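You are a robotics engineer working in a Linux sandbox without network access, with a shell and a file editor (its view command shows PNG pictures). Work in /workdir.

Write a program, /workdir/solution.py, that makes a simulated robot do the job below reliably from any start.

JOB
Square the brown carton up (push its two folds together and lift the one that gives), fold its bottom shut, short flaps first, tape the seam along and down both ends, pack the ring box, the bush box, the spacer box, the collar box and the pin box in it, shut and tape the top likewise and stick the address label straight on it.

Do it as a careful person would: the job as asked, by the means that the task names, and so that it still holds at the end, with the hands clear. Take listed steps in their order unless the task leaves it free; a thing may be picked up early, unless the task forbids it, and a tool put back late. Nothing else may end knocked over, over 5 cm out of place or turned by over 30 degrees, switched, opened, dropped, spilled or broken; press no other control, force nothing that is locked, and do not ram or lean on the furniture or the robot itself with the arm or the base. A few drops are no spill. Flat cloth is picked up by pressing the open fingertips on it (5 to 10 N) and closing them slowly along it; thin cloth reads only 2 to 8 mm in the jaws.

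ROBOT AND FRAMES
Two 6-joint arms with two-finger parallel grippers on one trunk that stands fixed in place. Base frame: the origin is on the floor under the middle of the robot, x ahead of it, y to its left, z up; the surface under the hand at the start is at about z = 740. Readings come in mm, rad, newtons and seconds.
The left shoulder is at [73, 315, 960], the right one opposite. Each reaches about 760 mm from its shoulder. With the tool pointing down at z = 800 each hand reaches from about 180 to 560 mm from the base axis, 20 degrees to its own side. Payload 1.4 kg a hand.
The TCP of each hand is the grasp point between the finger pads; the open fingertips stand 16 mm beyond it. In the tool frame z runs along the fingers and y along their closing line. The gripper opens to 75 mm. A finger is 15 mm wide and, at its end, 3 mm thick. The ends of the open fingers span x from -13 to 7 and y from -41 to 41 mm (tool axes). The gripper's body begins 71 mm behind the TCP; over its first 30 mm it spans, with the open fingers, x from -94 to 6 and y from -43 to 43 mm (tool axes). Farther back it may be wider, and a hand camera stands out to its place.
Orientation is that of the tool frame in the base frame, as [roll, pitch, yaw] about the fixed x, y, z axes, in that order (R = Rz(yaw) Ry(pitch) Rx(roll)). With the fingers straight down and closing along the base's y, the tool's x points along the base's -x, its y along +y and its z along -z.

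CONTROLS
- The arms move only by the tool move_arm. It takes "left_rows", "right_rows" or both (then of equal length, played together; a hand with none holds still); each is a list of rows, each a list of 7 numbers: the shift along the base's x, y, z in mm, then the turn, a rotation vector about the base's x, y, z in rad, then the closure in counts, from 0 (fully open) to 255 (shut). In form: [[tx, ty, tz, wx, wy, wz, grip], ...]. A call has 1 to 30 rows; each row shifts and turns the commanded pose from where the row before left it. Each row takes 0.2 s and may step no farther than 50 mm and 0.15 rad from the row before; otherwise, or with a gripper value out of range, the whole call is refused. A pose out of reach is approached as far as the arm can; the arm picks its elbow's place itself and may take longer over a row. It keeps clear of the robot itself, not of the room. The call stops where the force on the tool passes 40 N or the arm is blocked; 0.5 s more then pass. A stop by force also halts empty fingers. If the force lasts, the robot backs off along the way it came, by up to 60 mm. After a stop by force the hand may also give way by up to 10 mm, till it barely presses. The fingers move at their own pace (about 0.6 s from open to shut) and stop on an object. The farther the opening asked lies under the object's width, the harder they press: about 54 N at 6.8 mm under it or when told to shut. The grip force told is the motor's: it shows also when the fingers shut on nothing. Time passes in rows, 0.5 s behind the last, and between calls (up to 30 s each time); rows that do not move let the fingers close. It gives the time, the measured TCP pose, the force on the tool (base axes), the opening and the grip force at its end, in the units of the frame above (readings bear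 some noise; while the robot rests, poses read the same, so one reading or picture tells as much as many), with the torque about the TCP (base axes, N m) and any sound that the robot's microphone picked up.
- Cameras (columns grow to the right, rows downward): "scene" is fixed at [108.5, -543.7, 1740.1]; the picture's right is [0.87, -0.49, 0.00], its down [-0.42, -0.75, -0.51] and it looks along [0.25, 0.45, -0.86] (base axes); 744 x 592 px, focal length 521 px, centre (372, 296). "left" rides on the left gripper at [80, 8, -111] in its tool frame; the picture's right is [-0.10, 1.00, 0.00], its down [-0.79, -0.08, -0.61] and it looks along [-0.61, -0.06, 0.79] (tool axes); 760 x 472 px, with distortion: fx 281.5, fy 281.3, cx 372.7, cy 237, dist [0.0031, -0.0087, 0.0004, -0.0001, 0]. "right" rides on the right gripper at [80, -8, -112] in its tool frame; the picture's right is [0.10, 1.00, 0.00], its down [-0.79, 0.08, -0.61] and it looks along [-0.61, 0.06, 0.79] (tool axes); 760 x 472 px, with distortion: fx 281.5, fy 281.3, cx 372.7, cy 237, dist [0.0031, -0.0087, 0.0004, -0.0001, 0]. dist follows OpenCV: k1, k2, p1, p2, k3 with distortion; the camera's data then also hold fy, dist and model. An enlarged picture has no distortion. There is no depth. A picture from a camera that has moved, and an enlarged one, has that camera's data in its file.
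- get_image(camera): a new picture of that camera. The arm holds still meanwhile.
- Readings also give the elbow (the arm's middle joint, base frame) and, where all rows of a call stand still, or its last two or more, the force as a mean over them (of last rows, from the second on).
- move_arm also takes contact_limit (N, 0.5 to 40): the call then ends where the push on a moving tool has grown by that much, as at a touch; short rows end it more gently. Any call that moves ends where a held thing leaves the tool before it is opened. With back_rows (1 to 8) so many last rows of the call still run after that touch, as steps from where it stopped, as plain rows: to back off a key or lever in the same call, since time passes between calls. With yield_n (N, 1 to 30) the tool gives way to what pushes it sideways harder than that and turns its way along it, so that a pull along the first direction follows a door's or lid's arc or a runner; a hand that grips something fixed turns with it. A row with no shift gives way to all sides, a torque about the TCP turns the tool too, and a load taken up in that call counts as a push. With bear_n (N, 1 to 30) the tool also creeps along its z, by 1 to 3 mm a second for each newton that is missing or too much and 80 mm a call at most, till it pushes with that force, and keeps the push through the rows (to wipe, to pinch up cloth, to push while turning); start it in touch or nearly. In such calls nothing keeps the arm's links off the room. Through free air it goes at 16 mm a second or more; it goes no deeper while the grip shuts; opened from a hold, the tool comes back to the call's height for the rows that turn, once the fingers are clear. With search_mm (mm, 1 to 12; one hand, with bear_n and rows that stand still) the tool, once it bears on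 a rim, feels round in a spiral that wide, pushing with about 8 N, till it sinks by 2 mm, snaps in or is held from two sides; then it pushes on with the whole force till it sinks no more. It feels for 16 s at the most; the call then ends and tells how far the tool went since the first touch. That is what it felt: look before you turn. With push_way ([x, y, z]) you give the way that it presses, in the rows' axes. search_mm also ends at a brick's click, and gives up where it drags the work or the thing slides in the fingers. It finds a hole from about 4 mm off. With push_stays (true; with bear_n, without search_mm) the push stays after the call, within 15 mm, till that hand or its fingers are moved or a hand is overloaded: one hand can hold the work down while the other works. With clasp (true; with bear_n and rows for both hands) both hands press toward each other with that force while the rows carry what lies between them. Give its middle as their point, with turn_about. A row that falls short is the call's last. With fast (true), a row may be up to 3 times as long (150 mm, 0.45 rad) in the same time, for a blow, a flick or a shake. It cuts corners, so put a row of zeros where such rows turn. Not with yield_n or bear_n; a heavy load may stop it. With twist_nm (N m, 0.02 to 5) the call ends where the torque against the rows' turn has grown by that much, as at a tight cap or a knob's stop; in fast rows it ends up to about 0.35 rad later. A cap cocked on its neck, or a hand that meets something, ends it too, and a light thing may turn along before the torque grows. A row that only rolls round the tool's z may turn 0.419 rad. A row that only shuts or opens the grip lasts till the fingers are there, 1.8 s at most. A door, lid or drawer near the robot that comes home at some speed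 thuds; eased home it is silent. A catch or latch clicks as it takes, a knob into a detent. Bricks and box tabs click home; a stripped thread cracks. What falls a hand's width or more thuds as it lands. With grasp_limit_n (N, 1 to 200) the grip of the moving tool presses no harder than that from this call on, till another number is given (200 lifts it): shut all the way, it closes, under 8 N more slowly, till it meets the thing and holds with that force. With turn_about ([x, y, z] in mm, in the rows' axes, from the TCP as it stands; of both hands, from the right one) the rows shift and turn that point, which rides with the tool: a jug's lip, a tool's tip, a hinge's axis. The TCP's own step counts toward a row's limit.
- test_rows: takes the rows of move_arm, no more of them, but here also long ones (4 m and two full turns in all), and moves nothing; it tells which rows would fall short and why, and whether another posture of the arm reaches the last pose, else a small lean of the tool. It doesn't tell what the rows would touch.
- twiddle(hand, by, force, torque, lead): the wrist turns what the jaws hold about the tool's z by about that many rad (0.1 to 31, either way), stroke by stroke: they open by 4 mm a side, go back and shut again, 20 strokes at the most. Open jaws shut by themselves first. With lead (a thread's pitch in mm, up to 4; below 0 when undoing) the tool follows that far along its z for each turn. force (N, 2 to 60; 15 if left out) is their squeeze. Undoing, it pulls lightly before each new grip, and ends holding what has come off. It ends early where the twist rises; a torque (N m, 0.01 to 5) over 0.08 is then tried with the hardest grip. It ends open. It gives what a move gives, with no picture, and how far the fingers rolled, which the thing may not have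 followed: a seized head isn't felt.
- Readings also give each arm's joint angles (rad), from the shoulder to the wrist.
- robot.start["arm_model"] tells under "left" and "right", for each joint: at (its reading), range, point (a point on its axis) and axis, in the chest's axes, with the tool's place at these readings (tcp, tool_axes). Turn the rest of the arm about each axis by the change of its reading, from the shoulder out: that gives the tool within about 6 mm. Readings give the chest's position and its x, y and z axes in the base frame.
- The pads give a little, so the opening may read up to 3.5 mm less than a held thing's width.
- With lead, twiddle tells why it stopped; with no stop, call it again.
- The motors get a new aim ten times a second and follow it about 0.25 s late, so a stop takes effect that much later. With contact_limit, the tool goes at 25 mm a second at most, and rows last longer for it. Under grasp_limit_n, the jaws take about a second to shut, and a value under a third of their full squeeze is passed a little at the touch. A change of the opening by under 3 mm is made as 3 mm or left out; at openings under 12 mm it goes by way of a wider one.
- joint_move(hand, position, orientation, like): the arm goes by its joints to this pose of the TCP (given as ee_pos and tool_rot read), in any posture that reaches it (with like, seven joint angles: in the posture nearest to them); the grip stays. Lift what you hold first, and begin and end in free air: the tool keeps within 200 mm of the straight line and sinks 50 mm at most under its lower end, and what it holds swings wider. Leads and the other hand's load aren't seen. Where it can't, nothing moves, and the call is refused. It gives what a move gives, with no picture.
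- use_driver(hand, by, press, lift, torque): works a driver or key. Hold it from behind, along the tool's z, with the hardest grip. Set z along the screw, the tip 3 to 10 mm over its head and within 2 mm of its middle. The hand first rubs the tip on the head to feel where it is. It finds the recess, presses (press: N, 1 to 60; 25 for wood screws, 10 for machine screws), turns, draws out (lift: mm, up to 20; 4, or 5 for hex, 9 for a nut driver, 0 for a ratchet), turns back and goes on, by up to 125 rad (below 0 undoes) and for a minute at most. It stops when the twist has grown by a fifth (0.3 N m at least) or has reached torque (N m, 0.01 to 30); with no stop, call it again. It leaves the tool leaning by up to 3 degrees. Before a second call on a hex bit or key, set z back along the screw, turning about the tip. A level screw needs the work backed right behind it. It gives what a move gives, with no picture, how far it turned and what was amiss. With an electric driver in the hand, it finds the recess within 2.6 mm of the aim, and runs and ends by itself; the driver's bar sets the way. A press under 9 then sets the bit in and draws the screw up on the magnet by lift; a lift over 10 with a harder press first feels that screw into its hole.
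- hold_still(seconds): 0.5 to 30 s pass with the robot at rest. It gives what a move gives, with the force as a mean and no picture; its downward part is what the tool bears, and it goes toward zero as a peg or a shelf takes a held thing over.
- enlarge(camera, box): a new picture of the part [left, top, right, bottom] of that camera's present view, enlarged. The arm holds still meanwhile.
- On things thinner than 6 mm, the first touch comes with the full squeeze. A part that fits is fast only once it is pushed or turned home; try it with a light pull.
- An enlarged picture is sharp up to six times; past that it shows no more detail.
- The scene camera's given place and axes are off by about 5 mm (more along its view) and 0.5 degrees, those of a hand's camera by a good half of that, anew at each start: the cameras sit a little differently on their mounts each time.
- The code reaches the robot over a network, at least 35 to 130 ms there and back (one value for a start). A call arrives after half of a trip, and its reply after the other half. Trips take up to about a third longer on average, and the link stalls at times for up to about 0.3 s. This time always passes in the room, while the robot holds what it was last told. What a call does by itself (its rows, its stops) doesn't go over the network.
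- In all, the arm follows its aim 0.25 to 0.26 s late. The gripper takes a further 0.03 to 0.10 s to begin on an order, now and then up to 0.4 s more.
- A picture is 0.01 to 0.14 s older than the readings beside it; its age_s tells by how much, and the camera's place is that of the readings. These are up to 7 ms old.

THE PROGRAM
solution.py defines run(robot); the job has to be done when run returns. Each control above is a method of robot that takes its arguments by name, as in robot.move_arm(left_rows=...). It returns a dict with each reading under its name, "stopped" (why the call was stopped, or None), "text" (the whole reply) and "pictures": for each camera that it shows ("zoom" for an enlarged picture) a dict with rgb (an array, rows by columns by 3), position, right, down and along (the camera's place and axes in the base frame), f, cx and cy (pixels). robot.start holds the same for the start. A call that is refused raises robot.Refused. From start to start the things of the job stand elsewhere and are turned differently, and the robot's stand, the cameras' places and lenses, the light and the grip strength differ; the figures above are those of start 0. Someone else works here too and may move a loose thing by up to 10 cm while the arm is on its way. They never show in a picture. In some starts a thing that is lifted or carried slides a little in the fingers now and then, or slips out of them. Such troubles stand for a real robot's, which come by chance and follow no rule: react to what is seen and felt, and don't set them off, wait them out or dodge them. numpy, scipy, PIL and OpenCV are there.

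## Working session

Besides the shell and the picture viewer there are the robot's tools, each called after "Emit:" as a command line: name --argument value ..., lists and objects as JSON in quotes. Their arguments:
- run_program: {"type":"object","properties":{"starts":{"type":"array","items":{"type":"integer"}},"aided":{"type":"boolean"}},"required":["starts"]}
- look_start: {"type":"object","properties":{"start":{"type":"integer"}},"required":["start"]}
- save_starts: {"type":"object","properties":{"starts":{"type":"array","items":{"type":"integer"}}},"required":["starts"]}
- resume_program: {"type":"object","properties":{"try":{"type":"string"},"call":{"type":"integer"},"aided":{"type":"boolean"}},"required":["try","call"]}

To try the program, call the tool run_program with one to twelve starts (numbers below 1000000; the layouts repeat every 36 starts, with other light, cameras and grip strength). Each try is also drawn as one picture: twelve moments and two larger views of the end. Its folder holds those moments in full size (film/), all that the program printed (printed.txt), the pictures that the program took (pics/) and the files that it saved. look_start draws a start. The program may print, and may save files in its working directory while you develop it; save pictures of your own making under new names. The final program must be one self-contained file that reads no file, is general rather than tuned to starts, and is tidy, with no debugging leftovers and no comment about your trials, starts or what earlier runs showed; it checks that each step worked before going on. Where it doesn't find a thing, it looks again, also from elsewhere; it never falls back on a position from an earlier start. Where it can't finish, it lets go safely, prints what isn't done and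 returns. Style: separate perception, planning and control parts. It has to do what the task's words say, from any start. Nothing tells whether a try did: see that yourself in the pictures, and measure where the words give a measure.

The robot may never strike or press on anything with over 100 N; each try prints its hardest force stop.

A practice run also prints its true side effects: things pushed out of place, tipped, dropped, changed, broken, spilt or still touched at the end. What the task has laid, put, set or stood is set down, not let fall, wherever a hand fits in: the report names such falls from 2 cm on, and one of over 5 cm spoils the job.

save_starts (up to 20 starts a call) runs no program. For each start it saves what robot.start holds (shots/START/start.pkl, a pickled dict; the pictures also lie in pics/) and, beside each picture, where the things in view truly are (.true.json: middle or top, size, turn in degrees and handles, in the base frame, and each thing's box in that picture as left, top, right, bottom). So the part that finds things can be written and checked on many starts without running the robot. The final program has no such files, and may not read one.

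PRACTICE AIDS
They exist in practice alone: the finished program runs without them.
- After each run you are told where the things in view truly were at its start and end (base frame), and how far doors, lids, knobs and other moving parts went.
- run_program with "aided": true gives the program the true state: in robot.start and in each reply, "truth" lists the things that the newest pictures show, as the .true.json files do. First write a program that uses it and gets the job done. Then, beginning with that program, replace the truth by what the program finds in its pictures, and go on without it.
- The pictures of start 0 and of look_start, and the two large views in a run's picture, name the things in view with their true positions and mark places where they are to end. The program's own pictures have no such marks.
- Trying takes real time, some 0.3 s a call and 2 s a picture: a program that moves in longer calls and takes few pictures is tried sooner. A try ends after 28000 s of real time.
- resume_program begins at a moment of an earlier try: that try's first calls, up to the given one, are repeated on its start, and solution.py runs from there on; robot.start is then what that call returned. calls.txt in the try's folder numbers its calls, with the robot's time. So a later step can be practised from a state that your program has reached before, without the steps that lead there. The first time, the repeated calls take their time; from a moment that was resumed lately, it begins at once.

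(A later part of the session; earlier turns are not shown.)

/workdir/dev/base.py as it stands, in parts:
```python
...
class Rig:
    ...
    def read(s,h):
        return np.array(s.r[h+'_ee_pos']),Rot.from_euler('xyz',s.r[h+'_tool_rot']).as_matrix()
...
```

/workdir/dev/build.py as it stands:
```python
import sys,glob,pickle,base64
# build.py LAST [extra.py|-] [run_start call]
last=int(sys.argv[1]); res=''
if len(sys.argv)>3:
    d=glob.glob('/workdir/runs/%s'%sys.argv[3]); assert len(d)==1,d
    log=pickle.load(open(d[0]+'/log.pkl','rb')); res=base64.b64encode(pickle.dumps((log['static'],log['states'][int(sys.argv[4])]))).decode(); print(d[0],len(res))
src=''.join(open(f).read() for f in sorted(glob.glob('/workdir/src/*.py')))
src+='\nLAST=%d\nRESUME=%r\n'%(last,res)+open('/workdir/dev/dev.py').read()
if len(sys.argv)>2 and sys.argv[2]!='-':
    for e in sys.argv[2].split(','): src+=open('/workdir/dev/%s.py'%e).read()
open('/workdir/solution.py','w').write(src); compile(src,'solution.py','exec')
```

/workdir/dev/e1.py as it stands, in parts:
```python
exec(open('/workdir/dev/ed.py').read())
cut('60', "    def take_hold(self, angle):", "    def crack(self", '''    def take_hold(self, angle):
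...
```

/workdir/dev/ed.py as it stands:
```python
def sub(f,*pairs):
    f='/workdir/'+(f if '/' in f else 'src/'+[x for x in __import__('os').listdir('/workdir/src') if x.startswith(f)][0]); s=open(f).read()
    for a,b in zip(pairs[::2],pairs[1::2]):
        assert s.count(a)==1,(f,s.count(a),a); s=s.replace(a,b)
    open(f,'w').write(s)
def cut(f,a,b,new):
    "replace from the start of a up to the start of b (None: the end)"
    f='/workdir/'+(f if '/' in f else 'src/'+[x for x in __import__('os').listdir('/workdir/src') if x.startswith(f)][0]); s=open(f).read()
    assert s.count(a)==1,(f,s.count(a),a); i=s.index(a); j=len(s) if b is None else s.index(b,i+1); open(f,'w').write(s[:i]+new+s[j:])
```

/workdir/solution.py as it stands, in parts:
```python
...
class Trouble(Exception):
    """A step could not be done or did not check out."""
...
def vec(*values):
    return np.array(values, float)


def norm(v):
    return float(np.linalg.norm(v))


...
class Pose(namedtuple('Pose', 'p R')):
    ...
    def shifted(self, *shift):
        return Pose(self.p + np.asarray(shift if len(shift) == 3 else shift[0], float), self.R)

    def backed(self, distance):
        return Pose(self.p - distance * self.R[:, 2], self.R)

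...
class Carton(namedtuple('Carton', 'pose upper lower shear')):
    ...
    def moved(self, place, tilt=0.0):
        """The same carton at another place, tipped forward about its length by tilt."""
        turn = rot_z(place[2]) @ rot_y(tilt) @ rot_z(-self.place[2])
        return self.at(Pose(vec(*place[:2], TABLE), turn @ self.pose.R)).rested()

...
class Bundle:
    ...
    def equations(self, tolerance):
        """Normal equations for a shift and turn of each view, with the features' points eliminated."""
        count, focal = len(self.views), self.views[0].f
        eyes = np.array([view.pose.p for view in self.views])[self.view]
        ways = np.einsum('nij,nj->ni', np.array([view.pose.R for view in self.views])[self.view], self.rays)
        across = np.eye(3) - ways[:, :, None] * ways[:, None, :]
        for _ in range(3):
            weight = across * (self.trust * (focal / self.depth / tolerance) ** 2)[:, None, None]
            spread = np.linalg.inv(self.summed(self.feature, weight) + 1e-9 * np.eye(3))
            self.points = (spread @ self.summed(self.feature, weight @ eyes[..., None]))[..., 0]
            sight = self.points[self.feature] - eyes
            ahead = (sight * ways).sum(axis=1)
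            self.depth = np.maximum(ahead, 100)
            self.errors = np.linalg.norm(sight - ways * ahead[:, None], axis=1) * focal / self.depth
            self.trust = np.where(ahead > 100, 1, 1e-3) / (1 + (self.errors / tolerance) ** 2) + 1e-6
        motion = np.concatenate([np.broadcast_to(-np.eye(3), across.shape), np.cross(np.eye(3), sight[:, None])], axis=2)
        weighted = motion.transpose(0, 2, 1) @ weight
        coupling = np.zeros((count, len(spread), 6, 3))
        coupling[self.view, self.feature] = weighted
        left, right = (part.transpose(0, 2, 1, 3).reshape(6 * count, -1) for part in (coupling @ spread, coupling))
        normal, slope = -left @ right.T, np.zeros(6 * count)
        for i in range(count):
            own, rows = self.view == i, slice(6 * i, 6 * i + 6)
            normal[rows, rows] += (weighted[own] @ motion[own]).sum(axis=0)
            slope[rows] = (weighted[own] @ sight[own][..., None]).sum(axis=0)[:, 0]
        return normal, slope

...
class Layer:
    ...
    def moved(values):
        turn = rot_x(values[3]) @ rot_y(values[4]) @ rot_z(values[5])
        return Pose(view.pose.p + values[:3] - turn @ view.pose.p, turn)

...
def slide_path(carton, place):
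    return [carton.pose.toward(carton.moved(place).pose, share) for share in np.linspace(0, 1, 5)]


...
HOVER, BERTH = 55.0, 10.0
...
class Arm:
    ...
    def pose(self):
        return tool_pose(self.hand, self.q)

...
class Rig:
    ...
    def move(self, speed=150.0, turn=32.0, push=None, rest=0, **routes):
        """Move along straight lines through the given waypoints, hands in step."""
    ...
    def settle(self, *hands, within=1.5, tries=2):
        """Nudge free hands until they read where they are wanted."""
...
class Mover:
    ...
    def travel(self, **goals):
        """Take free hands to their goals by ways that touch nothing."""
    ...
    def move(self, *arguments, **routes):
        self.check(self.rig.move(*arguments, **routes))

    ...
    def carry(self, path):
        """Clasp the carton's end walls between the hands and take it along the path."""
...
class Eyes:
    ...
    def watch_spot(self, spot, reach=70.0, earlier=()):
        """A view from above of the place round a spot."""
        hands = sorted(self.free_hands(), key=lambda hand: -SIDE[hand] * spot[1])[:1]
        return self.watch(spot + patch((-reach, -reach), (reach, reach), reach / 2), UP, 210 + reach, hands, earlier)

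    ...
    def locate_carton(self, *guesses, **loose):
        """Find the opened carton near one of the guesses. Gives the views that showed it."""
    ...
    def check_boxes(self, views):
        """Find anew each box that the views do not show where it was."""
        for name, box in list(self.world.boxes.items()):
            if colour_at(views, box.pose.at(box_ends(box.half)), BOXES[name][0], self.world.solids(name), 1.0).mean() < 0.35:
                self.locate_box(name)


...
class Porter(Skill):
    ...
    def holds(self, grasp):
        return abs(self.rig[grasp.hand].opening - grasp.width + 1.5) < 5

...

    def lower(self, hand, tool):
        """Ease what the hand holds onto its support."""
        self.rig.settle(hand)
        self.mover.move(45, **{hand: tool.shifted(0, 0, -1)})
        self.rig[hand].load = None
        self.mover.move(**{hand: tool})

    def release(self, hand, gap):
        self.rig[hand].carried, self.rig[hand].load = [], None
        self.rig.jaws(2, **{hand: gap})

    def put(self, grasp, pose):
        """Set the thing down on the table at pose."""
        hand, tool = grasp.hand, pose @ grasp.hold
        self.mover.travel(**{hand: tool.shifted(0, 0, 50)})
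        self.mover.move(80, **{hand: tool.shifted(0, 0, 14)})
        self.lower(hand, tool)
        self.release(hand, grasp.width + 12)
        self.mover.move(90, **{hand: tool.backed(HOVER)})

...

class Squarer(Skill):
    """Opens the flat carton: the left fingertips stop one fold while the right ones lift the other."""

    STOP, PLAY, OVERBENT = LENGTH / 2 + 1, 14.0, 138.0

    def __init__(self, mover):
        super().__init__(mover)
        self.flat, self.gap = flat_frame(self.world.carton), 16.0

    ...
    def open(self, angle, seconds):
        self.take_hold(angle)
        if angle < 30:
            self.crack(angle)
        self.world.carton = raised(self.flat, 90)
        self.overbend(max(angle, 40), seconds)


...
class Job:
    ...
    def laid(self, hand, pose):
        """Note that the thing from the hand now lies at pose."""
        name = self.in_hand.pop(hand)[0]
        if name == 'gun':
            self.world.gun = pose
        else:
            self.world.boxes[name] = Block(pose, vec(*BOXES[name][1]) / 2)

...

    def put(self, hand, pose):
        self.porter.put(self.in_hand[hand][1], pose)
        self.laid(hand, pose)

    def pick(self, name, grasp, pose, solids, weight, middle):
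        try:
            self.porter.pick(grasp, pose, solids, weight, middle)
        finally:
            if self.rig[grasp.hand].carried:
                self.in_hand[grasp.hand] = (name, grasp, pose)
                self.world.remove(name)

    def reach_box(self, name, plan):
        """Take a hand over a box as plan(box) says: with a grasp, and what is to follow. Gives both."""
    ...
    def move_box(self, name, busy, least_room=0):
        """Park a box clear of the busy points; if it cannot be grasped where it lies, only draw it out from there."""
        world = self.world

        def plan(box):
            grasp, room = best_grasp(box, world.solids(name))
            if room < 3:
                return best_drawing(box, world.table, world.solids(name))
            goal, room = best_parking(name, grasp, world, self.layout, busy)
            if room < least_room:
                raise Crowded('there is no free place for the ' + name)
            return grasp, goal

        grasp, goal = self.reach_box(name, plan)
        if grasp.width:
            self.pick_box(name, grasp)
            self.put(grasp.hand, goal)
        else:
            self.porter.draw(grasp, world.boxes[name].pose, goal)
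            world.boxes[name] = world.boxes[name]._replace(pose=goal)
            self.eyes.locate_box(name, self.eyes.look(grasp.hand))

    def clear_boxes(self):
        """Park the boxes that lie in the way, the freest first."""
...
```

```bash
cd /workdir && cat > /tmp/e8.py <<'EOF'
exec(open('/workdir/dev/ed.py').read())
cut('60',"    def lower(self","    def release(",'''    def lower(self, hand, tool, leeway=math.inf):
        """Ease what the hand holds onto its support. False if it comes to rest too high; it is then borne again."""
        arm, load = self.rig[hand], self.rig[hand].load
        self.rig.settle(hand)
        self.mover.move(45, **{hand: tool.shifted(0, 0, -1)})
        arm.load = None
        self.mover.move(**{hand: tool})
        if arm.pose.p[2] > tool.p[2] + leeway:
            arm.load = load
        return not arm.load

''')
cut('60',"    def put(self","class Squarer",'''    def put(self, grasp, pose, leeway=math.inf):
        """Set the thing down on the table at pose. False if something lies there."""
        hand, tool = grasp.hand, pose @ grasp.hold
        self.mover.travel(**{hand: tool.shifted(0, 0, 50)})
        self.mover.move(80, **{hand: tool.shifted(0, 0, 14)})
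        if not self.lower(hand, tool, leeway):
            self.mover.move(80, **{hand: tool.shifted(0, 0, 60)})
            return False
        self.release(hand, grasp.width + 12)
        self.mover.move(90, **{hand: tool.backed(HOVER)})
        return True

    def pack(self, grasp, way, nudges):
        """Take the box along its way into the carton, nudged aside if it catches, and leave it there; the hand ends above."""
        hand, line = grasp.hand, [frame @ grasp.hold for frame in way]
        self.mover.travel(**{hand: line[0]})
        self.mover.move(**{hand: line[1:3]})
        self.rig.settle(hand)
        for nudge in nudges:
            over, down = (pose.shifted(nudge) for pose in line[4:])
            self.mover.move(80, **{hand: [line[3], over]})
            seated = self.lower(hand, down, 12)
            if not self.holds(grasp):
                break
            if seated:
                self.release(hand, grasp.width + 7)
                return self.mover.move(80, **{hand: [over, line[3], line[2]]})
            self.mover.move(80, **{hand: over})
        self.mover.move(80, **{hand: [over] + line[3::-1]})
        raise Trouble('the box does not go into its place')


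''')
sub('70','''    def put(self, hand, pose):
        self.porter.put(self.in_hand[hand][1], pose)
        self.laid(hand, pose)
''','''    def put(self, hand, pose):
        self.porter.put(self.in_hand[hand][1], pose)
        self.laid(hand, pose)

    def put_if_free(self, hand, pose):
        """Set a box down at pose; if something lies there, take it back and see what has moved."""
        _, grasp, source = self.in_hand[hand]
        if self.porter.put(grasp, pose, 14):
            self.laid(hand, pose)
        else:
            self.put(hand, source)
            self.eyes.check_boxes(self.eyes.watch_spot(pose.p, 130))
''',"            self.put(grasp.hand, goal)\n","            self.put_if_free(grasp.hand, goal)\n",
'''        for _ in range(3):
            if norm((self.world.carton.place - place) * (1, 1, 3)) < within:
                break
            self.clear_boxes()
            self.mover.carry(slide_path(self.world.carton, place))
            self.eyes.locate_carton()
''','''        aim = place
        for _ in range(3):
            if norm((self.world.carton.place - place) * (1, 1, 3)) < within:
                break
            self.clear_boxes()
            self.mover.carry(slide_path(self.world.carton, aim))
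            self.eyes.locate_carton()
            aim = place + np.clip(aim - self.world.carton.place, -vec(14, 14, 7), vec(14, 14, 7))
''')
EOF
python3 /tmp/e8.py; python3 dev/build.py 14 -; python3 -m pyflakes solution.py 2>/dev/null | head
```

```text
(no output)
```

Emit:
run_program --starts '[9,13,16,23,2,5,30,14,19,27,22,35]' --aided true

```text
start 9: the program ran to its end; ended at 1246 s after 606 calls; force stops 0; side effects: none; picture: runs/093_start9/film.png
truly, at the start (base frame, mm): brown carton middle [343.0, 55.0, 742.0], turned -89.0 degrees; ring box middle [276.0, 280.0, 760.0], turned -7.0 degrees; brown carton inside top [298.0, 54.0, 828.0], turned -89.0 degrees; bush box middle [257.0, 414.0, 757.0], turned 160.0 degrees; spacer box middle [367.0, 281.0, 755.0], turned 151.0 degrees; collar box middle [361.0, 401.0, 756.0], turned 41.0 degrees; pin box middle [408.0, -464.0, 754.0], turned 99.0 degrees; address label middle [527.0, 333.0, 815.0], turned -100.0 degrees; brown carton front bottom flap middle [249.0, 53.0, 742.0], turned to 0.0 degrees (shut 90.0, open 0.0); brown carton left bottom flap middle [252.0, 88.0, 749.0], turned to 0.0 degrees (shut 90.0, open 0.0); brown carton left wall middle [342.0, 90.0, 749.0], turned to 2.0 degrees (shut 90.0, open 0.0); brown carton back bottom flap middle [253.0, -117.0, 752.0], turned to 0.0 degrees (shut 90.0, open 0.0); brown carton back wall middle [347.0, -115.0, 752.0], turned to 178.0 degrees (shut 90.0, open 0.0); brown carton left top flap middle [432.0, 92.0, 749.0], turned to 0.0 degrees (shut 90.0, open 0.0); label feeder middle [552.0, 328.0, 777.0], turned -100.0 degrees; brown carton front top flap middle [437.0, 57.0, 742.0], turned to 0.0 degrees (shut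 90.0, open 0.0)
truly, at the end (base frame, mm): brown carton middle [356.0, -226.0, 876.0], turned -53.0 degrees; ring box middle [276.0, 280.0, 760.0], turned -7.0 degrees; brown carton inside top [425.0, -173.0, 921.0], turned -53.0 degrees; bush box middle [257.0, 414.0, 757.0], turned 160.0 degrees; spacer box middle [267.0, 548.0, 755.0], turned 149.0 degrees; collar box middle [361.0, 401.0, 756.0], turned 41.0 degrees; pin box middle [376.0, -455.0, 754.0], turned 151.0 degrees; address label middle [527.0, 333.0, 815.0], turned -100.0 degrees; red tape gun middle [282.0, -512.0, 769.0], turned -111.0 degrees; brown carton left bottom flap middle [378.0, -114.0, 922.0], turned to 92.0 degrees (shut 90.0, open 0.0); brown carton front bottom flap middle [391.0, -199.0, 927.0], turned to 90.3 degrees (shut 90.0, open 0.0); brown carton back bottom flap middle [464.0, -151.0, 927.0], turned to 90.3 degrees (shut 90.0, open 0.0); brown carton left wall middle [353.0, -79.0, 876.0], turned to 87.9 degrees (shut 90.0, open 0.0); brown carton back wall middle [498.0, -125.0, 876.0], turned to 92.1 degrees (shut 90.0, open 0.0); twine spool middle [510.0, -520.0, 785.0], turned -90.0 degrees; brown carton right wall middle [501.0, -272.0, 876.0], turned to 87.9 degrees (shut 90.0, open 0.0)
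truly, parts that move: brown carton front bottom flap turns from 90 (shut) to 0 (open) degrees: 0 at the start, 0 to 90.3 on the way, 90.3 at the end; brown carton left bottom flap turns from 90 (shut) to 0 (open) degrees: 0 at the start, 0 to 169.9 on the way, 92 at the end; brown carton left wall turns from 90 (shut) to 0 (open) degrees: 2 at the start, 2 to 135 on the way, 87.9 at the end; brown carton back bottom flap turns from 90 (shut) to 0 (open) degrees: 0 at the start, 0 to 90.4 on the way, 90.3 at the end; brown carton back wall turns from 90 (shut) to 0 (open) degrees: 178 at the start, 45 to 178 on the way, 92.1 at the end; brown carton left top flap turns from 90 (shut) to 0 (open) degrees: 0 at the start, 0 to 1.2 on the way, 0.9 at the end; brown carton front top flap turns from 90 (shut) to 0 (open) degrees: 0 at the start, -2.5 to 1.1 on the way, 0.5 at the end; brown carton back top flap turns from 90 (shut) to 0 (open) degrees: 0 at the start, -0.3 to 1.8 on the way, 0.3 at the end
make room: stopped in row 4 (left hand): the held thing left the tool; the commanded pose is now the measured one
tape the bottom: the tape does not take
tape the bottom: the tape does not take
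tape the bottom: the tape does not take
tape the bottom: the tape does not take
tape the bottom: the tape does not take
tape the bottom: stopped in row 5 (right hand): the held thing left the tool; the commanded pose is now the measured one
FAILED tape the bottom

start 13: the program ran to its end; ended at 809 s after 394 calls; force stops 0; side effects: order ring box is still touched; picture: runs/093_start13/film.png
truly, at the start (base frame, mm): brown carton middle [375.0, 135.0, 742.0], turned -90.0 degrees; ring box middle [392.0, 317.0, 760.0], turned 78.0 degrees; brown carton inside top [330.0, 135.0, 828.0], turned -90.0 degrees; bush box middle [224.0, 469.0, 757.0], turned -28.0 degrees; spacer box middle [563.0, 213.0, 755.0], turned -28.0 degrees; collar box middle [413.0, 473.0, 756.0], turned -84.0 degrees; pin box middle [344.0, -390.0, 754.0], turned 96.0 degrees; address label middle [525.0, 380.0, 815.0], turned -90.0 degrees; brown carton back bottom flap middle [281.0, -35.0, 752.0], turned to 0.0 degrees (shut 90.0, open 0.0); brown carton back wall middle [375.0, -35.0, 752.0], turned to 178.0 degrees (shut 90.0, open 0.0); brown carton front bottom flap middle [281.0, 135.0, 742.0], turned to 0.0 degrees (shut 90.0, open 0.0); brown carton left bottom flap middle [285.0, 170.0, 749.0], turned to 0.0 degrees (shut 90.0, open 0.0); brown carton back top flap middle [469.0, -35.0, 752.0], turned to 0.0 degrees (shut 90.0, open 0.0); brown carton left wall middle [375.0, 170.0, 749.0], turned to 2.0 degrees (shut 90.0, open 0.0); brown carton front top flap middle [469.0, 135.0, 742.0], turned to 0.0 degrees (shut 90.0, open 0.0); brown carton left top flap middle [465.0, 170.0, 749.0], turned to 0.0 degrees (shut 90.0, open 0.0)
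truly, at the end (base frame, mm): brown carton middle [485.0, -24.0, 792.0], turned -92.0 degrees; ring box middle [291.0, 539.0, 816.0], turned 90.0 degrees; brown carton inside top [398.0, -21.0, 748.0], turned -92.0 degrees; bush box middle [224.0, 469.0, 757.0], turned -28.0 degrees; spacer box middle [347.0, 410.0, 755.0], turned 2.0 degrees; collar box middle [413.0, 444.0, 756.0], turned -84.0 degrees; pin box middle [344.0, -390.0, 754.0], turned 96.0 degrees; address label middle [525.0, 380.0, 815.0], turned -90.0 degrees; delivery note pad middle [430.0, 570.0, 746.0], turned -93.0 degrees; twine spool middle [510.0, -470.0, 785.0], turned -90.0 degrees; red tape gun middle [257.0, -453.0, 769.0], turned -91.0 degrees; label feeder middle [551.0, 380.0, 777.0], turned -90.0 degrees; brown carton right top flap middle [395.0, -184.0, 857.0], turned to -65.7 degrees (shut 90.0, open 0.0); brown carton left top flap middle [402.0, 138.0, 857.0], turned to -65.8 degrees (shut 90.0, open 0.0); oiled paper roll middle [740.0, -350.0, 865.0], turned -90.0 degrees
truly, parts that move: brown carton back bottom flap turns from 90 (shut) to 0 (open) degrees: 0 at the start, 0 to 90.4 on the way, 90.2 at the end; brown carton back wall turns from 90 (shut) to 0 (open) degrees: 178 at the start, 45 to 178 on the way, 91.3 at the end; brown carton front bottom flap turns from 90 (shut) to 0 (open) degrees: 0 at the start, 0 to 90.4 on the way, 90.2 at the end; brown carton left bottom flap turns from 90 (shut) to 0 (open) degrees: 0 at the start, 0 to 169.1 on the way, 89.9 at the end; brown carton back top flap turns from 90 (shut) to 0 (open) degrees: 0 at the start, -0.1 to 2.5 on the way, 0.8 at the end; brown carton left wall turns from 90 (shut) to 0 (open) degrees: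 2 at the start, 2 to 135 on the way, 88.7 at the end; brown carton front top flap turns from 90 (shut) to 0 (open) degrees: 0 at the start, 0 to 1.9 on the way, 0.9 at the end; brown carton left top flap turns from 90 (shut) to 0 (open) degrees: 0 at the start, -125.5 to 2.2 on the way, -65.8 at the end
ep]): print('FAILED',steps[D.step][0]); break
           ~~~~~~~~~~~^^^^^^^^^^^^^^^^
  File "solution.py", line 2942, in attempt
    step()
    ~~~~^^
  File "solution.py", line 2927, in <lambda>
    *[('pack the ' + name, lambda name=name: self.pack(name)) for name in SLOTS],
                                             ~~~~~~~~~^^^^^^
  File "solution.py", line 3207, in pack
    self.porter.pack(grasp, way, [world.carton.rim.R @ vec(outward * x, y, 0) for x, y in ((0, 0), (6, -6), (-4, -12))])
    ~~~~~~~~~~~~~~~~^^^^^^^^^^^^^^^^^^^^^^^^^^^^^^^^^^^^^^^^^^^^^^^^^^^^^^^^^^^^^^^^^^^^^^^^^^^^^^^^^^^^^^^^^^^^^^^^^^^^
  File "solution.py", line 3321, in g
    r=f(s,*a,**k)
  File "solution.py", line 2523, in pack
    hand, line = grasp.hand, [frame @ grasp.hold for frame in way]
                              ~~~~~~^~~~~~~~~~~~
TypeError: unsupported operand type(s) for @: 'Grasp' and 'Pose'

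start 16: the simulator could not run this start; take another

start 23: the simulator could not run this start; take another

start 2: the program ran to its end; ended at 809 s after 406 calls; force stops 0; side effects: order ring box is still touched; picture: runs/093_start2/film.png
truly, at the start (base frame, mm): brown carton middle [464.0, -27.0, 742.0], turned -93.0 degrees; ring box middle [379.0, 353.0, 760.0], turned 102.0 degrees; brown carton inside top [420.0, -24.0, 828.0], turned -93.0 degrees; bush box middle [377.0, 196.0, 757.0], turned -134.0 degrees; spacer box middle [466.0, 216.0, 755.0], turned 0.0 degrees; collar box middle [528.0, 309.0, 756.0], turned 64.0 degrees; pin box middle [407.0, -626.0, 754.0], turned -5.0 degrees; address label middle [632.0, 243.0, 815.0], turned -83.0 degrees; brown carton back bottom flap middle [360.0, -191.0, 752.0], turned to 0.0 degrees (shut 90.0, open 0.0); brown carton front bottom flap middle [371.0, -21.0, 742.0], turned to 0.0 degrees (shut 90.0, open 0.0); brown carton left bottom flap middle [377.0, 14.0, 749.0], turned to 0.0 degrees (shut 90.0, open 0.0); brown carton back wall middle [454.0, -196.0, 752.0], turned to 178.0 degrees (shut 90.0, open 0.0); brown carton left wall middle [466.0, 8.0, 749.0], turned to 2.0 degrees (shut 90.0, open 0.0); brown carton back top flap middle [548.0, -202.0, 752.0], turned to 0.0 degrees (shut 90.0, open 0.0); brown carton front top flap middle [558.0, -32.0, 742.0], turned to 0.0 degrees (shut 90.0, open 0.0); brown carton left top flap middle [556.0, 3.0, 749.0], turned to 0.0 degrees (shut 90.0, open 0.0)
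truly, at the end (base frame, mm): brown carton middle [496.0, 16.0, 792.0], turned -89.0 degrees; ring box middle [377.0, 398.0, 816.0], turned 92.0 degrees; bush box middle [309.0, 339.0, 757.0], turned -178.0 degrees; spacer box middle [306.0, 453.0, 755.0], turned 1.0 degrees; collar box middle [377.0, 470.0, 756.0], turned 90.0 degrees; pin box middle [320.0, -485.0, 754.0], turned -28.0 degrees; address label middle [632.0, 243.0, 815.0], turned -83.0 degrees; delivery note pad middle [530.0, 420.0, 746.0], turned -93.0 degrees; brown carton left top flap middle [405.0, 174.0, 858.0], turned to -64.6 degrees (shut 90.0, open 0.0); red tape gun middle [416.0, -543.0, 769.0], turned -99.0 degrees; brown carton left wall middle [407.0, 135.0, 792.0], turned to 88.8 degrees (shut 90.0, open 0.0); twine spool middle [610.0, -620.0, 785.0], turned -90.0 degrees; brown carton left bottom flap middle [408.0, 91.0, 746.0], turned to 90.0 degrees (shut 90.0, open 0.0); label feeder middle [658.0, 246.0, 777.0], turned -83.0 degrees; brown carton back top flap middle [322.0, 10.0, 886.0], turned to 0.4 degrees (shut 90.0, open 0.0); brown carton back wall middle [322.0, 10.0, 792.0], turned to 91.2 degrees (shut 90.0, open 0.0)
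truly, parts that move: brown carton back bottom flap turns from 90 (shut) to 0 (open) degrees: 0 at the start, -0.3 to 90.5 on the way, 90.3 at the end; brown carton front bottom flap turns from 90 (shut) to 0 (open) degrees: 0 at the start, -0.2 to 90.4 on the way, 90.2 at the end; brown carton left bottom flap turns from 90 (shut) to 0 (open) degrees: 0 at the start, 0 to 169.1 on the way, 90 at the end; brown carton back wall turns from 90 (shut) to 0 (open) degrees: 178 at the start, 45 to 178 on the way, 91.2 at the end; brown carton left wall turns from 90 (shut) to 0 (open) degrees: 2 at the start, 2 to 135 on the way, 88.8 at the end; brown carton back top flap turns from 90 (shut) to 0 (open) degrees: 0 at the start, -0.3 to 1.6 on the way, 0.4 at the end; brown carton front top flap turns from 90 (shut) to 0 (open) degrees: 0 at the start, 0 to 2.3 on the way, 1.1 at the end; brown carton left top flap turns from 90 (shut) to 0 (open) degrees: 0 at the start, -124 to 1.3 on the way, -64.6 at the end
ep]): print('FAILED',steps[D.step][0]); break
           ~~~~~~~~~~~^^^^^^^^^^^^^^^^
  File "solution.py", line 2942, in attempt
    step()
    ~~~~^^
  File "solution.py", line 2927, in <lambda>
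    *[('pack the ' + name, lambda name=name: self.pack(name)) for name in SLOTS],
                                             ~~~~~~~~~^^^^^^
  File "solution.py", line 3207, in pack
    self.porter.pack(grasp, way, [world.carton.rim.R @ vec(outward * x, y, 0) for x, y in ((0, 0), (6, -6), (-4, -12))])
    ~~~~~~~~~~~~~~~~^^^^^^^^^^^^^^^^^^^^^^^^^^^^^^^^^^^^^^^^^^^^^^^^^^^^^^^^^^^^^^^^^^^^^^^^^^^^^^^^^^^^^^^^^^^^^^^^^^^^
  File "solution.py", line 3321, in g
    r=f(s,*a,**k)
  File "solution.py", line 2523, in pack
    hand, line = grasp.hand, [frame @ grasp.hold for frame in way]
                              ~~~~~~^~~~~~~~~~~~
TypeError: unsupported operand type(s) for @: 'Grasp' and 'Pose'

start 5: the simulator could not run this start; take another

start 30: the program ran to its end; ended at 1147 s after 547 calls; force stops 0; side effects: order ring box is still touched; picture: runs/093_start30/film.png
truly, at the start (base frame, mm): brown carton middle [366.0, 85.0, 742.0], turned -75.0 degrees; ring box middle [437.0, 385.0, 760.0], turned -9.0 degrees; brown carton inside top [323.0, 74.0, 828.0], turned -75.0 degrees; bush box middle [238.0, 245.0, 757.0], turned 166.0 degrees; spacer box middle [406.0, 291.0, 755.0], turned -64.0 degrees; collar box middle [274.0, 379.0, 756.0], turned 159.0 degrees; pin box middle [328.0, -472.0, 754.0], turned 108.0 degrees; address label middle [529.0, 347.0, 815.0], turned -91.0 degrees; brown carton back bottom flap middle [319.0, -103.0, 752.0], turned to 0.0 degrees (shut 90.0, open 0.0); brown carton front bottom flap middle [275.0, 61.0, 742.0], turned to 0.0 degrees (shut 90.0, open 0.0); brown carton left bottom flap middle [270.0, 96.0, 749.0], turned to 0.0 degrees (shut 90.0, open 0.0); brown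 carton back wall middle [409.0, -79.0, 752.0], turned to 178.0 degrees (shut 90.0, open 0.0); brown carton left wall middle [357.0, 119.0, 749.0], turned to 2.0 degrees (shut 90.0, open 0.0); brown carton back top flap middle [500.0, -55.0, 752.0], turned to 0.0 degrees (shut 90.0, open 0.0); delivery note pad middle [430.0, 520.0, 746.0], turned -93.0 degrees; brown carton front top flap middle [456.0, 109.0, 742.0], turned to 0.0 degrees (shut 90.0, open 0.0)
truly, at the end (base frame, mm): brown carton middle [486.0, -51.0, 792.0], turned -92.0 degrees; ring box middle [390.0, 405.0, 814.0], turned -7.0 degrees; bush box middle [238.0, 245.0, 757.0], turned 166.0 degrees; spacer box middle [358.0, 324.0, 755.0], turned -59.0 degrees; collar box middle [274.0, 379.0, 756.0], turned 159.0 degrees; pin box middle [359.0, -412.0, 754.0], turned 121.0 degrees; address label middle [529.0, 347.0, 815.0], turned -91.0 degrees; delivery note pad middle [430.0, 520.0, 746.0], turned -93.0 degrees; label feeder middle [555.0, 347.0, 777.0], turned -91.0 degrees; twine spool middle [510.0, -520.0, 785.0], turned -90.0 degrees; red tape gun middle [270.0, -456.0, 769.0], turned -91.0 degrees; brown carton left top flap middle [403.0, 110.0, 857.0], turned to -65.9 degrees (shut 90.0, open 0.0); brown carton left wall middle [403.0, 70.0, 792.0], turned to 87.7 degrees (shut 90.0, open 0.0); strapped pad bundle middle [750.0, 410.0, 770.0], turned -88.0 degrees; brown carton right top flap middle [394.0, -213.0, 857.0], turned to -66.2 degrees (shut 90.0, open 0.0); brown carton left bottom flap middle [403.0, 27.0, 746.0], turned to 89.9 degrees (shut 90.0, open 0.0)
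truly, parts that move: brown carton back bottom flap turns from 90 (shut) to 0 (open) degrees: 0 at the start, 0 to 90.4 on the way, 90.2 at the end; brown carton front bottom flap turns from 90 (shut) to 0 (open) degrees: 0 at the start, 0 to 90.3 on the way, 90.1 at the end; brown carton left bottom flap turns from 90 (shut) to 0 (open) degrees: 0 at the start, 0 to 169.8 on the way, 89.9 at the end; brown carton back wall turns from 90 (shut) to 0 (open) degrees: 178 at the start, 45 to 178 on the way, 92.3 at the end; brown carton left wall turns from 90 (shut) to 0 (open) degrees: 2 at the start, 2 to 135 on the way, 87.7 at the end; brown carton back top flap turns from 90 (shut) to 0 (open) degrees: 0 at the start, -1.9 to 1.5 on the way, 0.6 at the end; brown carton front top flap turns from 90 (shut) to 0 (open) degrees: 0 at the start, -0.4 to 3.6 on the way, 1 at the end; brown carton left top flap turns from 90 (shut) to 0 (open) degrees: 0 at the start, -126.2 to 1.8 on the way, -65.9 at the end
tape the bottom: the tape gun has shifted in the fingers
tape the bottom: out of reach
tape the bottom: the tape does not take
ep]): print('FAILED',steps[D.step][0]); break
           ~~~~~~~~~~~^^^^^^^^^^^^^^^^
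  File "solution.py", line 2942, in attempt
    step()
    ~~~~^^
  File "solution.py", line 2927, in <lambda>
    *[('pack the ' + name, lambda name=name: self.pack(name)) for name in SLOTS],
                                             ~~~~~~~~~^^^^^^
  File "solution.py", line 3207, in pack
    self.porter.pack(grasp, way, [world.carton.rim.R @ vec(outward * x, y, 0) for x, y in ((0, 0), (6, -6), (-4, -12))])
    ~~~~~~~~~~~~~~~~^^^^^^^^^^^^^^^^^^^^^^^^^^^^^^^^^^^^^^^^^^^^^^^^^^^^^^^^^^^^^^^^^^^^^^^^^^^^^^^^^^^^^^^^^^^^^^^^^^^^
  File "solution.py", line 3321, in g
    r=f(s,*a,**k)
  File "solution.py", line 2523, in pack
    hand, line = grasp.hand, [frame @ grasp.hold for frame in way]
                              ~~~~~~^~~~~~~~~~~~
TypeError: unsupported operand type(s) for @: 'Grasp' and 'Pose'

start 14: the program did not end by itself; ended at 82 s after 62 calls; force stops 0; side effects: none; picture: runs/093_start14/film.png
truly, at the start (base frame, mm): brown carton middle [471.0, 98.0, 742.0], turned -65.0 degrees; ring box middle [451.0, 285.0, 760.0], turned -11.0 degrees; brown carton inside top [430.0, 79.0, 828.0], turned -65.0 degrees; bush box middle [405.0, 437.0, 757.0], turned -101.0 degrees; spacer box middle [716.0, 162.0, 755.0], turned 153.0 degrees; collar box middle [555.0, 312.0, 756.0], turned 116.0 degrees; pin box middle [527.0, -473.0, 754.0], turned 128.0 degrees; address label middle [668.0, 354.0, 815.0], turned -90.0 degrees; brown carton front bottom flap middle [386.0, 58.0, 742.0], turned to 0.0 degrees (shut 90.0, open 0.0); brown carton left bottom flap middle [374.0, 92.0, 749.0], turned to 0.0 degrees (shut 90.0, open 0.0); brown carton back bottom flap middle [458.0, -96.0, 752.0], turned to 0.0 degrees (shut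 90.0, open 0.0); brown carton right bottom flap middle [476.0, -126.0, 745.0], turned to -0.0 degrees (shut 90.0, open 0.0); brown carton left wall middle [456.0, 130.0, 749.0], turned to 2.0 degrees (shut 90.0, open 0.0); brown carton back wall middle [543.0, -56.0, 752.0], turned to 178.0 degrees (shut 90.0, open 0.0); brown carton right wall middle [557.0, -88.0, 745.0], turned to 2.0 degrees (shut 90.0, open 0.0); delivery note pad middle [580.0, 520.0, 746.0], turned -93.0 degrees
truly, at the end (base frame, mm): ring box middle [451.0, 285.0, 760.0], turned -11.0 degrees; brown carton inside top [430.0, 79.0, 828.0], turned -65.0 degrees; bush box middle [405.0, 437.0, 757.0], turned -101.0 degrees; spacer box middle [716.0, 162.0, 755.0], turned 153.0 degrees; collar box middle [555.0, 312.0, 756.0], turned 116.0 degrees; pin box middle [527.0, -473.0, 754.0], turned 128.0 degrees; address label middle [668.0, 354.0, 815.0], turned -90.0 degrees; brown carton back bottom flap middle [458.0, -96.0, 752.0], turned to 0.0 degrees (shut 90.0, open 0.0); brown carton right bottom flap middle [476.0, -126.0, 745.0], turned to -0.0 degrees (shut 90.0, open 0.0); brown carton front bottom flap middle [386.0, 58.0, 742.0], turned to 0.0 degrees (shut 90.0, open 0.0); brown carton left bottom flap middle [374.0, 92.0, 749.0], turned to 0.0 degrees (shut 90.0, open 0.0); brown carton back wall middle [543.0, -56.0, 752.0], turned to 178.0 degrees (shut 90.0, open 0.0); brown carton right wall middle [557.0, -88.0, 745.0], turned to 2.0 degrees (shut 90.0, open 0.0); delivery note pad middle [580.0, 520.0, 746.0], turned -93.0 degrees; brown carton left wall middle [456.0, 130.0, 749.0], turned to 2.0 degrees (shut 90.0, open 0.0); brown carton left top flap middle [537.0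, 168.0, 749.0], turned to 0.0 degrees (shut 90.0, open 0.0)
truly, parts that move: brown carton front bottom flap turns from 90 (shut) to 0 (open) degrees: 0 at the start, 0 to 0 on the way, 0 at the end; brown carton left bottom flap turns from 90 (shut) to 0 (open) degrees: 0 at the start, 0 to 0 on the way, 0 at the end; brown carton back bottom flap turns from 90 (shut) to 0 (open) degrees: 0 at the start, 0 to 0 on the way, 0 at the end; brown carton right bottom flap turns from 90 (shut) to 0 (open) degrees: -0 at the start, -0 to -0 on the way, -0 at the end; brown carton left wall turns from 90 (shut) to 0 (open) degrees: 2 at the start, 2 to 2 on the way, 2 at the end; brown carton back wall turns from 90 (shut) to 0 (open) degrees: 178 at the start, 178 to 178 on the way, 178 at the end; brown carton right wall turns from 90 (shut) to 0 (open) degrees: 2 at the start, 2 to 2 on the way, 2 at the end; brown carton left top flap turns from 90 (shut) to 0 (open) degrees: 0 at the start, 0 to 0 on the way, 0 at the end

start 19: the program ran to its end; ended at 1028 s after 498 calls; force stops 0; side effects: order ring box is still touched; picture: runs/093_start19/film.png
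truly, at the start (base frame, mm): brown carton middle [418.0, 97.0, 742.0], turned -82.0 degrees; ring box middle [338.0, 322.0, 760.0], turned 149.0 degrees; brown carton inside top [374.0, 91.0, 828.0], turned -82.0 degrees; bush box middle [379.0, 465.0, 757.0], turned -93.0 degrees; spacer box middle [509.0, 288.0, 755.0], turned 125.0 degrees; collar box middle [536.0, 394.0, 756.0], turned -154.0 degrees; pin box middle [352.0, -443.0, 754.0], turned 99.0 degrees; address label middle [627.0, 302.0, 815.0], turned -93.0 degrees; brown carton left bottom flap middle [324.0, 120.0, 749.0], turned to 0.0 degrees (shut 90.0, open 0.0); brown carton left wall middle [413.0, 132.0, 749.0], turned to 2.0 degrees (shut 90.0, open 0.0); red tape gun middle [522.0, -284.0, 769.0], turned 12.0 degrees; brown carton front bottom flap middle [325.0, 84.0, 742.0], turned to 0.0 degrees (shut 90.0, open 0.0); brown carton left top flap middle [502.0, 145.0, 749.0], turned to 0.0 degrees (shut 90.0, open 0.0); brown carton right bottom flap middle [357.0, -118.0, 745.0], turned to -0.0 degrees (shut 90.0, open 0.0); delivery note pad middle [530.0, 520.0, 746.0], turned -93.0 degrees; brown carton back bottom flap middle [348.0, -84.0, 752.0], turned to 0.0 degrees (shut 90.0, open 0.0)
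truly, at the end (base frame, mm): brown carton middle [490.0, 0.0, 792.0], turned -91.0 degrees; ring box middle [322.0, 544.0, 818.0], turned 151.0 degrees; brown carton inside top [403.0, 1.0, 748.0], turned -91.0 degrees; bush box middle [379.0, 465.0, 757.0], turned -93.0 degrees; spacer box middle [346.0, 377.0, 755.0], turned 151.0 degrees; collar box middle [536.0, 394.0, 756.0], turned -154.0 degrees; pin box middle [479.0, -420.0, 754.0], turned 121.0 degrees; address label middle [627.0, 302.0, 815.0], turned -93.0 degrees; delivery note pad middle [530.0, 520.0, 746.0], turned -93.0 degrees; red tape gun middle [405.0, -492.0, 769.0], turned -89.0 degrees; twine spool middle [610.0, -520.0, 785.0], turned -90.0 degrees; brown carton left top flap middle [404.0, 159.0, 858.0], turned to -64.7 degrees (shut 90.0, open 0.0); label feeder middle [653.0, 300.0, 777.0], turned -93.0 degrees; brown carton right top flap middle [403.0, -164.0, 856.0], turned to -66.4 degrees (shut 90.0, open 0.0); brown carton left wall middle [405.0, 120.0, 792.0], turned to 87.7 degrees (shut 90.0, open 0.0)
truly, parts that move: brown carton left bottom flap turns from 90 (shut) to 0 (open) degrees: 0 at the start, 0 to 169.9 on the way, 89.9 at the end; brown carton left wall turns from 90 (shut) to 0 (open) degrees: 2 at the start, 2 to 135 on the way, 87.7 at the end; brown carton front bottom flap turns from 90 (shut) to 0 (open) degrees: 0 at the start, 0 to 90.3 on the way, 90.2 at the end; brown carton left top flap turns from 90 (shut) to 0 (open) degrees: 0 at the start, -123.8 to 1.2 on the way, -64.7 at the end; brown carton right bottom flap turns from 90 (shut) to 0 (open) degrees: -0 at the start, -0 to 169.1 on the way, 89.9 at the end; brown carton back bottom flap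 turns from 90 (shut) to 0 (open) degrees: 0 at the start, 0 to 90.3 on the way, 90.2 at the end; brown carton front top flap turns from 90 (shut) to 0 (open) degrees: 0 at the start, -0.1 to 1.7 on the way, 0.4 at the end; brown carton back wall turns from 90 (shut) to 0 (open) degrees: 178 at the start, 45 to 178 on the way, 92.3 at the end
make room: stopped in row 5 (left hand): the held thing left the tool; the commanded pose is now the measured one
tape the bottom: the tape does not take
ep]): print('FAILED',steps[D.step][0]); break
           ~~~~~~~~~~~^^^^^^^^^^^^^^^^
  File "solution.py", line 2942, in attempt
    step()
    ~~~~^^
  File "solution.py", line 2927, in <lambda>
    *[('pack the ' + name, lambda name=name: self.pack(name)) for name in SLOTS],
                                             ~~~~~~~~~^^^^^^
  File "solution.py", line 3207, in pack
    self.porter.pack(grasp, way, [world.carton.rim.R @ vec(outward * x, y, 0) for x, y in ((0, 0), (6, -6), (-4, -12))])
    ~~~~~~~~~~~~~~~~^^^^^^^^^^^^^^^^^^^^^^^^^^^^^^^^^^^^^^^^^^^^^^^^^^^^^^^^^^^^^^^^^^^^^^^^^^^^^^^^^^^^^^^^^^^^^^^^^^^^
  File "solution.py", line 3321, in g
    r=f(s,*a,**k)
  File "solution.py", line 2523, in pack
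    hand, line = grasp.hand, [frame @ grasp.hold for frame in way]
                              ~~~~~~^~~~~~~~~~~~
TypeError: unsupported operand type(s) for @: 'Grasp' and 'Pose'

start 27: the simulator could not run this start; take another

start 22: the simulator could not run this start; take another

start 35: the program ran to its end; ended at 781 s after 379 calls; force stops 0; side effects: order ring box is still touched; picture: runs/093_start35/film.png
truly, at the start (base frame, mm): brown carton middle [425.0, 135.0, 742.0], turned -90.0 degrees; ring box middle [285.0, 336.0, 760.0], turned -41.0 degrees; brown carton inside top [380.0, 135.0, 828.0], turned -90.0 degrees; bush box middle [304.0, 524.0, 757.0], turned 169.0 degrees; spacer box middle [477.0, 331.0, 755.0], turned 43.0 degrees; collar box middle [442.0, 440.0, 756.0], turned -84.0 degrees; pin box middle [380.0, -419.0, 754.0], turned 106.0 degrees; address label middle [575.0, 380.0, 815.0], turned -90.0 degrees; brown carton back bottom flap middle [331.0, -35.0, 752.0], turned to 0.0 degrees (shut 90.0, open 0.0); brown carton right bottom flap middle [335.0, -70.0, 745.0], turned to -0.0 degrees (shut 90.0, open 0.0); brown carton left bottom flap middle [335.0, 170.0, 749.0], turned to 0.0 degrees (shut 90.0, open 0.0); brown carton back wall middle [425.0, -35.0, 752.0], turned to 178.0 degrees (shut 90.0, open 0.0); brown carton right wall middle [425.0, -70.0, 745.0], turned to 2.0 degrees (shut 90.0, open 0.0); brown carton front bottom flap middle [331.0, 135.0, 742.0], turned to 0.0 degrees (shut 90.0, open 0.0); brown carton left wall middle [425.0, 170.0, 749.0], turned to 2.0 degrees (shut 90.0, open 0.0); brown carton back top flap middle [519.0, -35.0, 752.0], turned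 to 0.0 degrees (shut 90.0, open 0.0)
truly, at the end (base frame, mm): brown carton middle [494.0, -43.0, 792.0], turned -90.0 degrees; ring box middle [286.0, 338.0, 820.0], turned -41.0 degrees; brown carton inside top [408.0, -42.0, 748.0], turned -90.0 degrees; bush box middle [304.0, 524.0, 757.0], turned 169.0 degrees; spacer box middle [428.0, 360.0, 755.0], turned 44.0 degrees; collar box middle [442.0, 440.0, 756.0], turned -84.0 degrees; address label middle [575.0, 380.0, 815.0], turned -90.0 degrees; brown carton left top flap middle [407.0, 116.0, 856.0], turned to -67.3 degrees (shut 90.0, open 0.0); red tape gun middle [314.0, -449.0, 769.0], turned -100.0 degrees; twine spool middle [560.0, -470.0, 785.0], turned -90.0 degrees; brown carton left wall middle [408.0, 77.0, 792.0], turned to 87.7 degrees (shut 90.0, open 0.0); delivery note pad middle [480.0, 570.0, 746.0], turned -93.0 degrees; label feeder middle [601.0, 380.0, 777.0], turned -90.0 degrees; brown carton left bottom flap middle [410.0, 33.0, 746.0], turned to 90.0 degrees (shut 90.0, open 0.0); brown carton right top flap middle [408.0, -208.0, 854.0], turned to -69.4 degrees (shut 90.0, open 0.0); brown carton back wall middle [321.0, -48.0, 792.0], turned to 92.3 degrees (shut 90.0, open 0.0)
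truly, parts that move: brown carton back bottom flap turns from 90 (shut) to 0 (open) degrees: 0 at the start, -1.5 to 90.3 on the way, 90 at the end; brown carton right bottom flap turns from 90 (shut) to 0 (open) degrees: -0 at the start, -0 to 170.2 on the way, 90 at the end; brown carton left bottom flap turns from 90 (shut) to 0 (open) degrees: 0 at the start, 0 to 170.3 on the way, 90 at the end; brown carton back wall turns from 90 (shut) to 0 (open) degrees: 178 at the start, 45 to 178 on the way, 92.3 at the end; brown carton right wall turns from 90 (shut) to 0 (open) degrees: 2 at the start, 2 to 135 on the way, 87.7 at the end; brown carton front bottom flap turns from 90 (shut) to 0 (open) degrees: 0 at the start, -1.5 to 90.3 on the way, 90.2 at the end; brown carton left wall turns from 90 (shut) to 0 (open) degrees: 2 at the start, 2 to 135 on the way, 87.7 at the end; brown carton back top flap turns from 90 (shut) to 0 (open) degrees: 0 at the start, 0 to 2.1 on the way, 1.1 at the end
ep]): print('FAILED',steps[D.step][0]); break
           ~~~~~~~~~~~^^^^^^^^^^^^^^^^
  File "solution.py", line 2942, in attempt
    step()
    ~~~~^^
  File "solution.py", line 2927, in <lambda>
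    *[('pack the ' + name, lambda name=name: self.pack(name)) for name in SLOTS],
                                             ~~~~~~~~~^^^^^^
  File "solution.py", line 3207, in pack
    self.porter.pack(grasp, way, [world.carton.rim.R @ vec(outward * x, y, 0) for x, y in ((0, 0), (6, -6), (-4, -12))])
    ~~~~~~~~~~~~~~~~^^^^^^^^^^^^^^^^^^^^^^^^^^^^^^^^^^^^^^^^^^^^^^^^^^^^^^^^^^^^^^^^^^^^^^^^^^^^^^^^^^^^^^^^^^^^^^^^^^^^
  File "solution.py", line 3321, in g
    r=f(s,*a,**k)
  File "solution.py", line 2523, in pack
    hand, line = grasp.hand, [frame @ grasp.hold for frame in way]
                              ~~~~~~^~~~~~~~~~~~
TypeError: unsupported operand type(s) for @: 'Grasp' and 'Pose'
```

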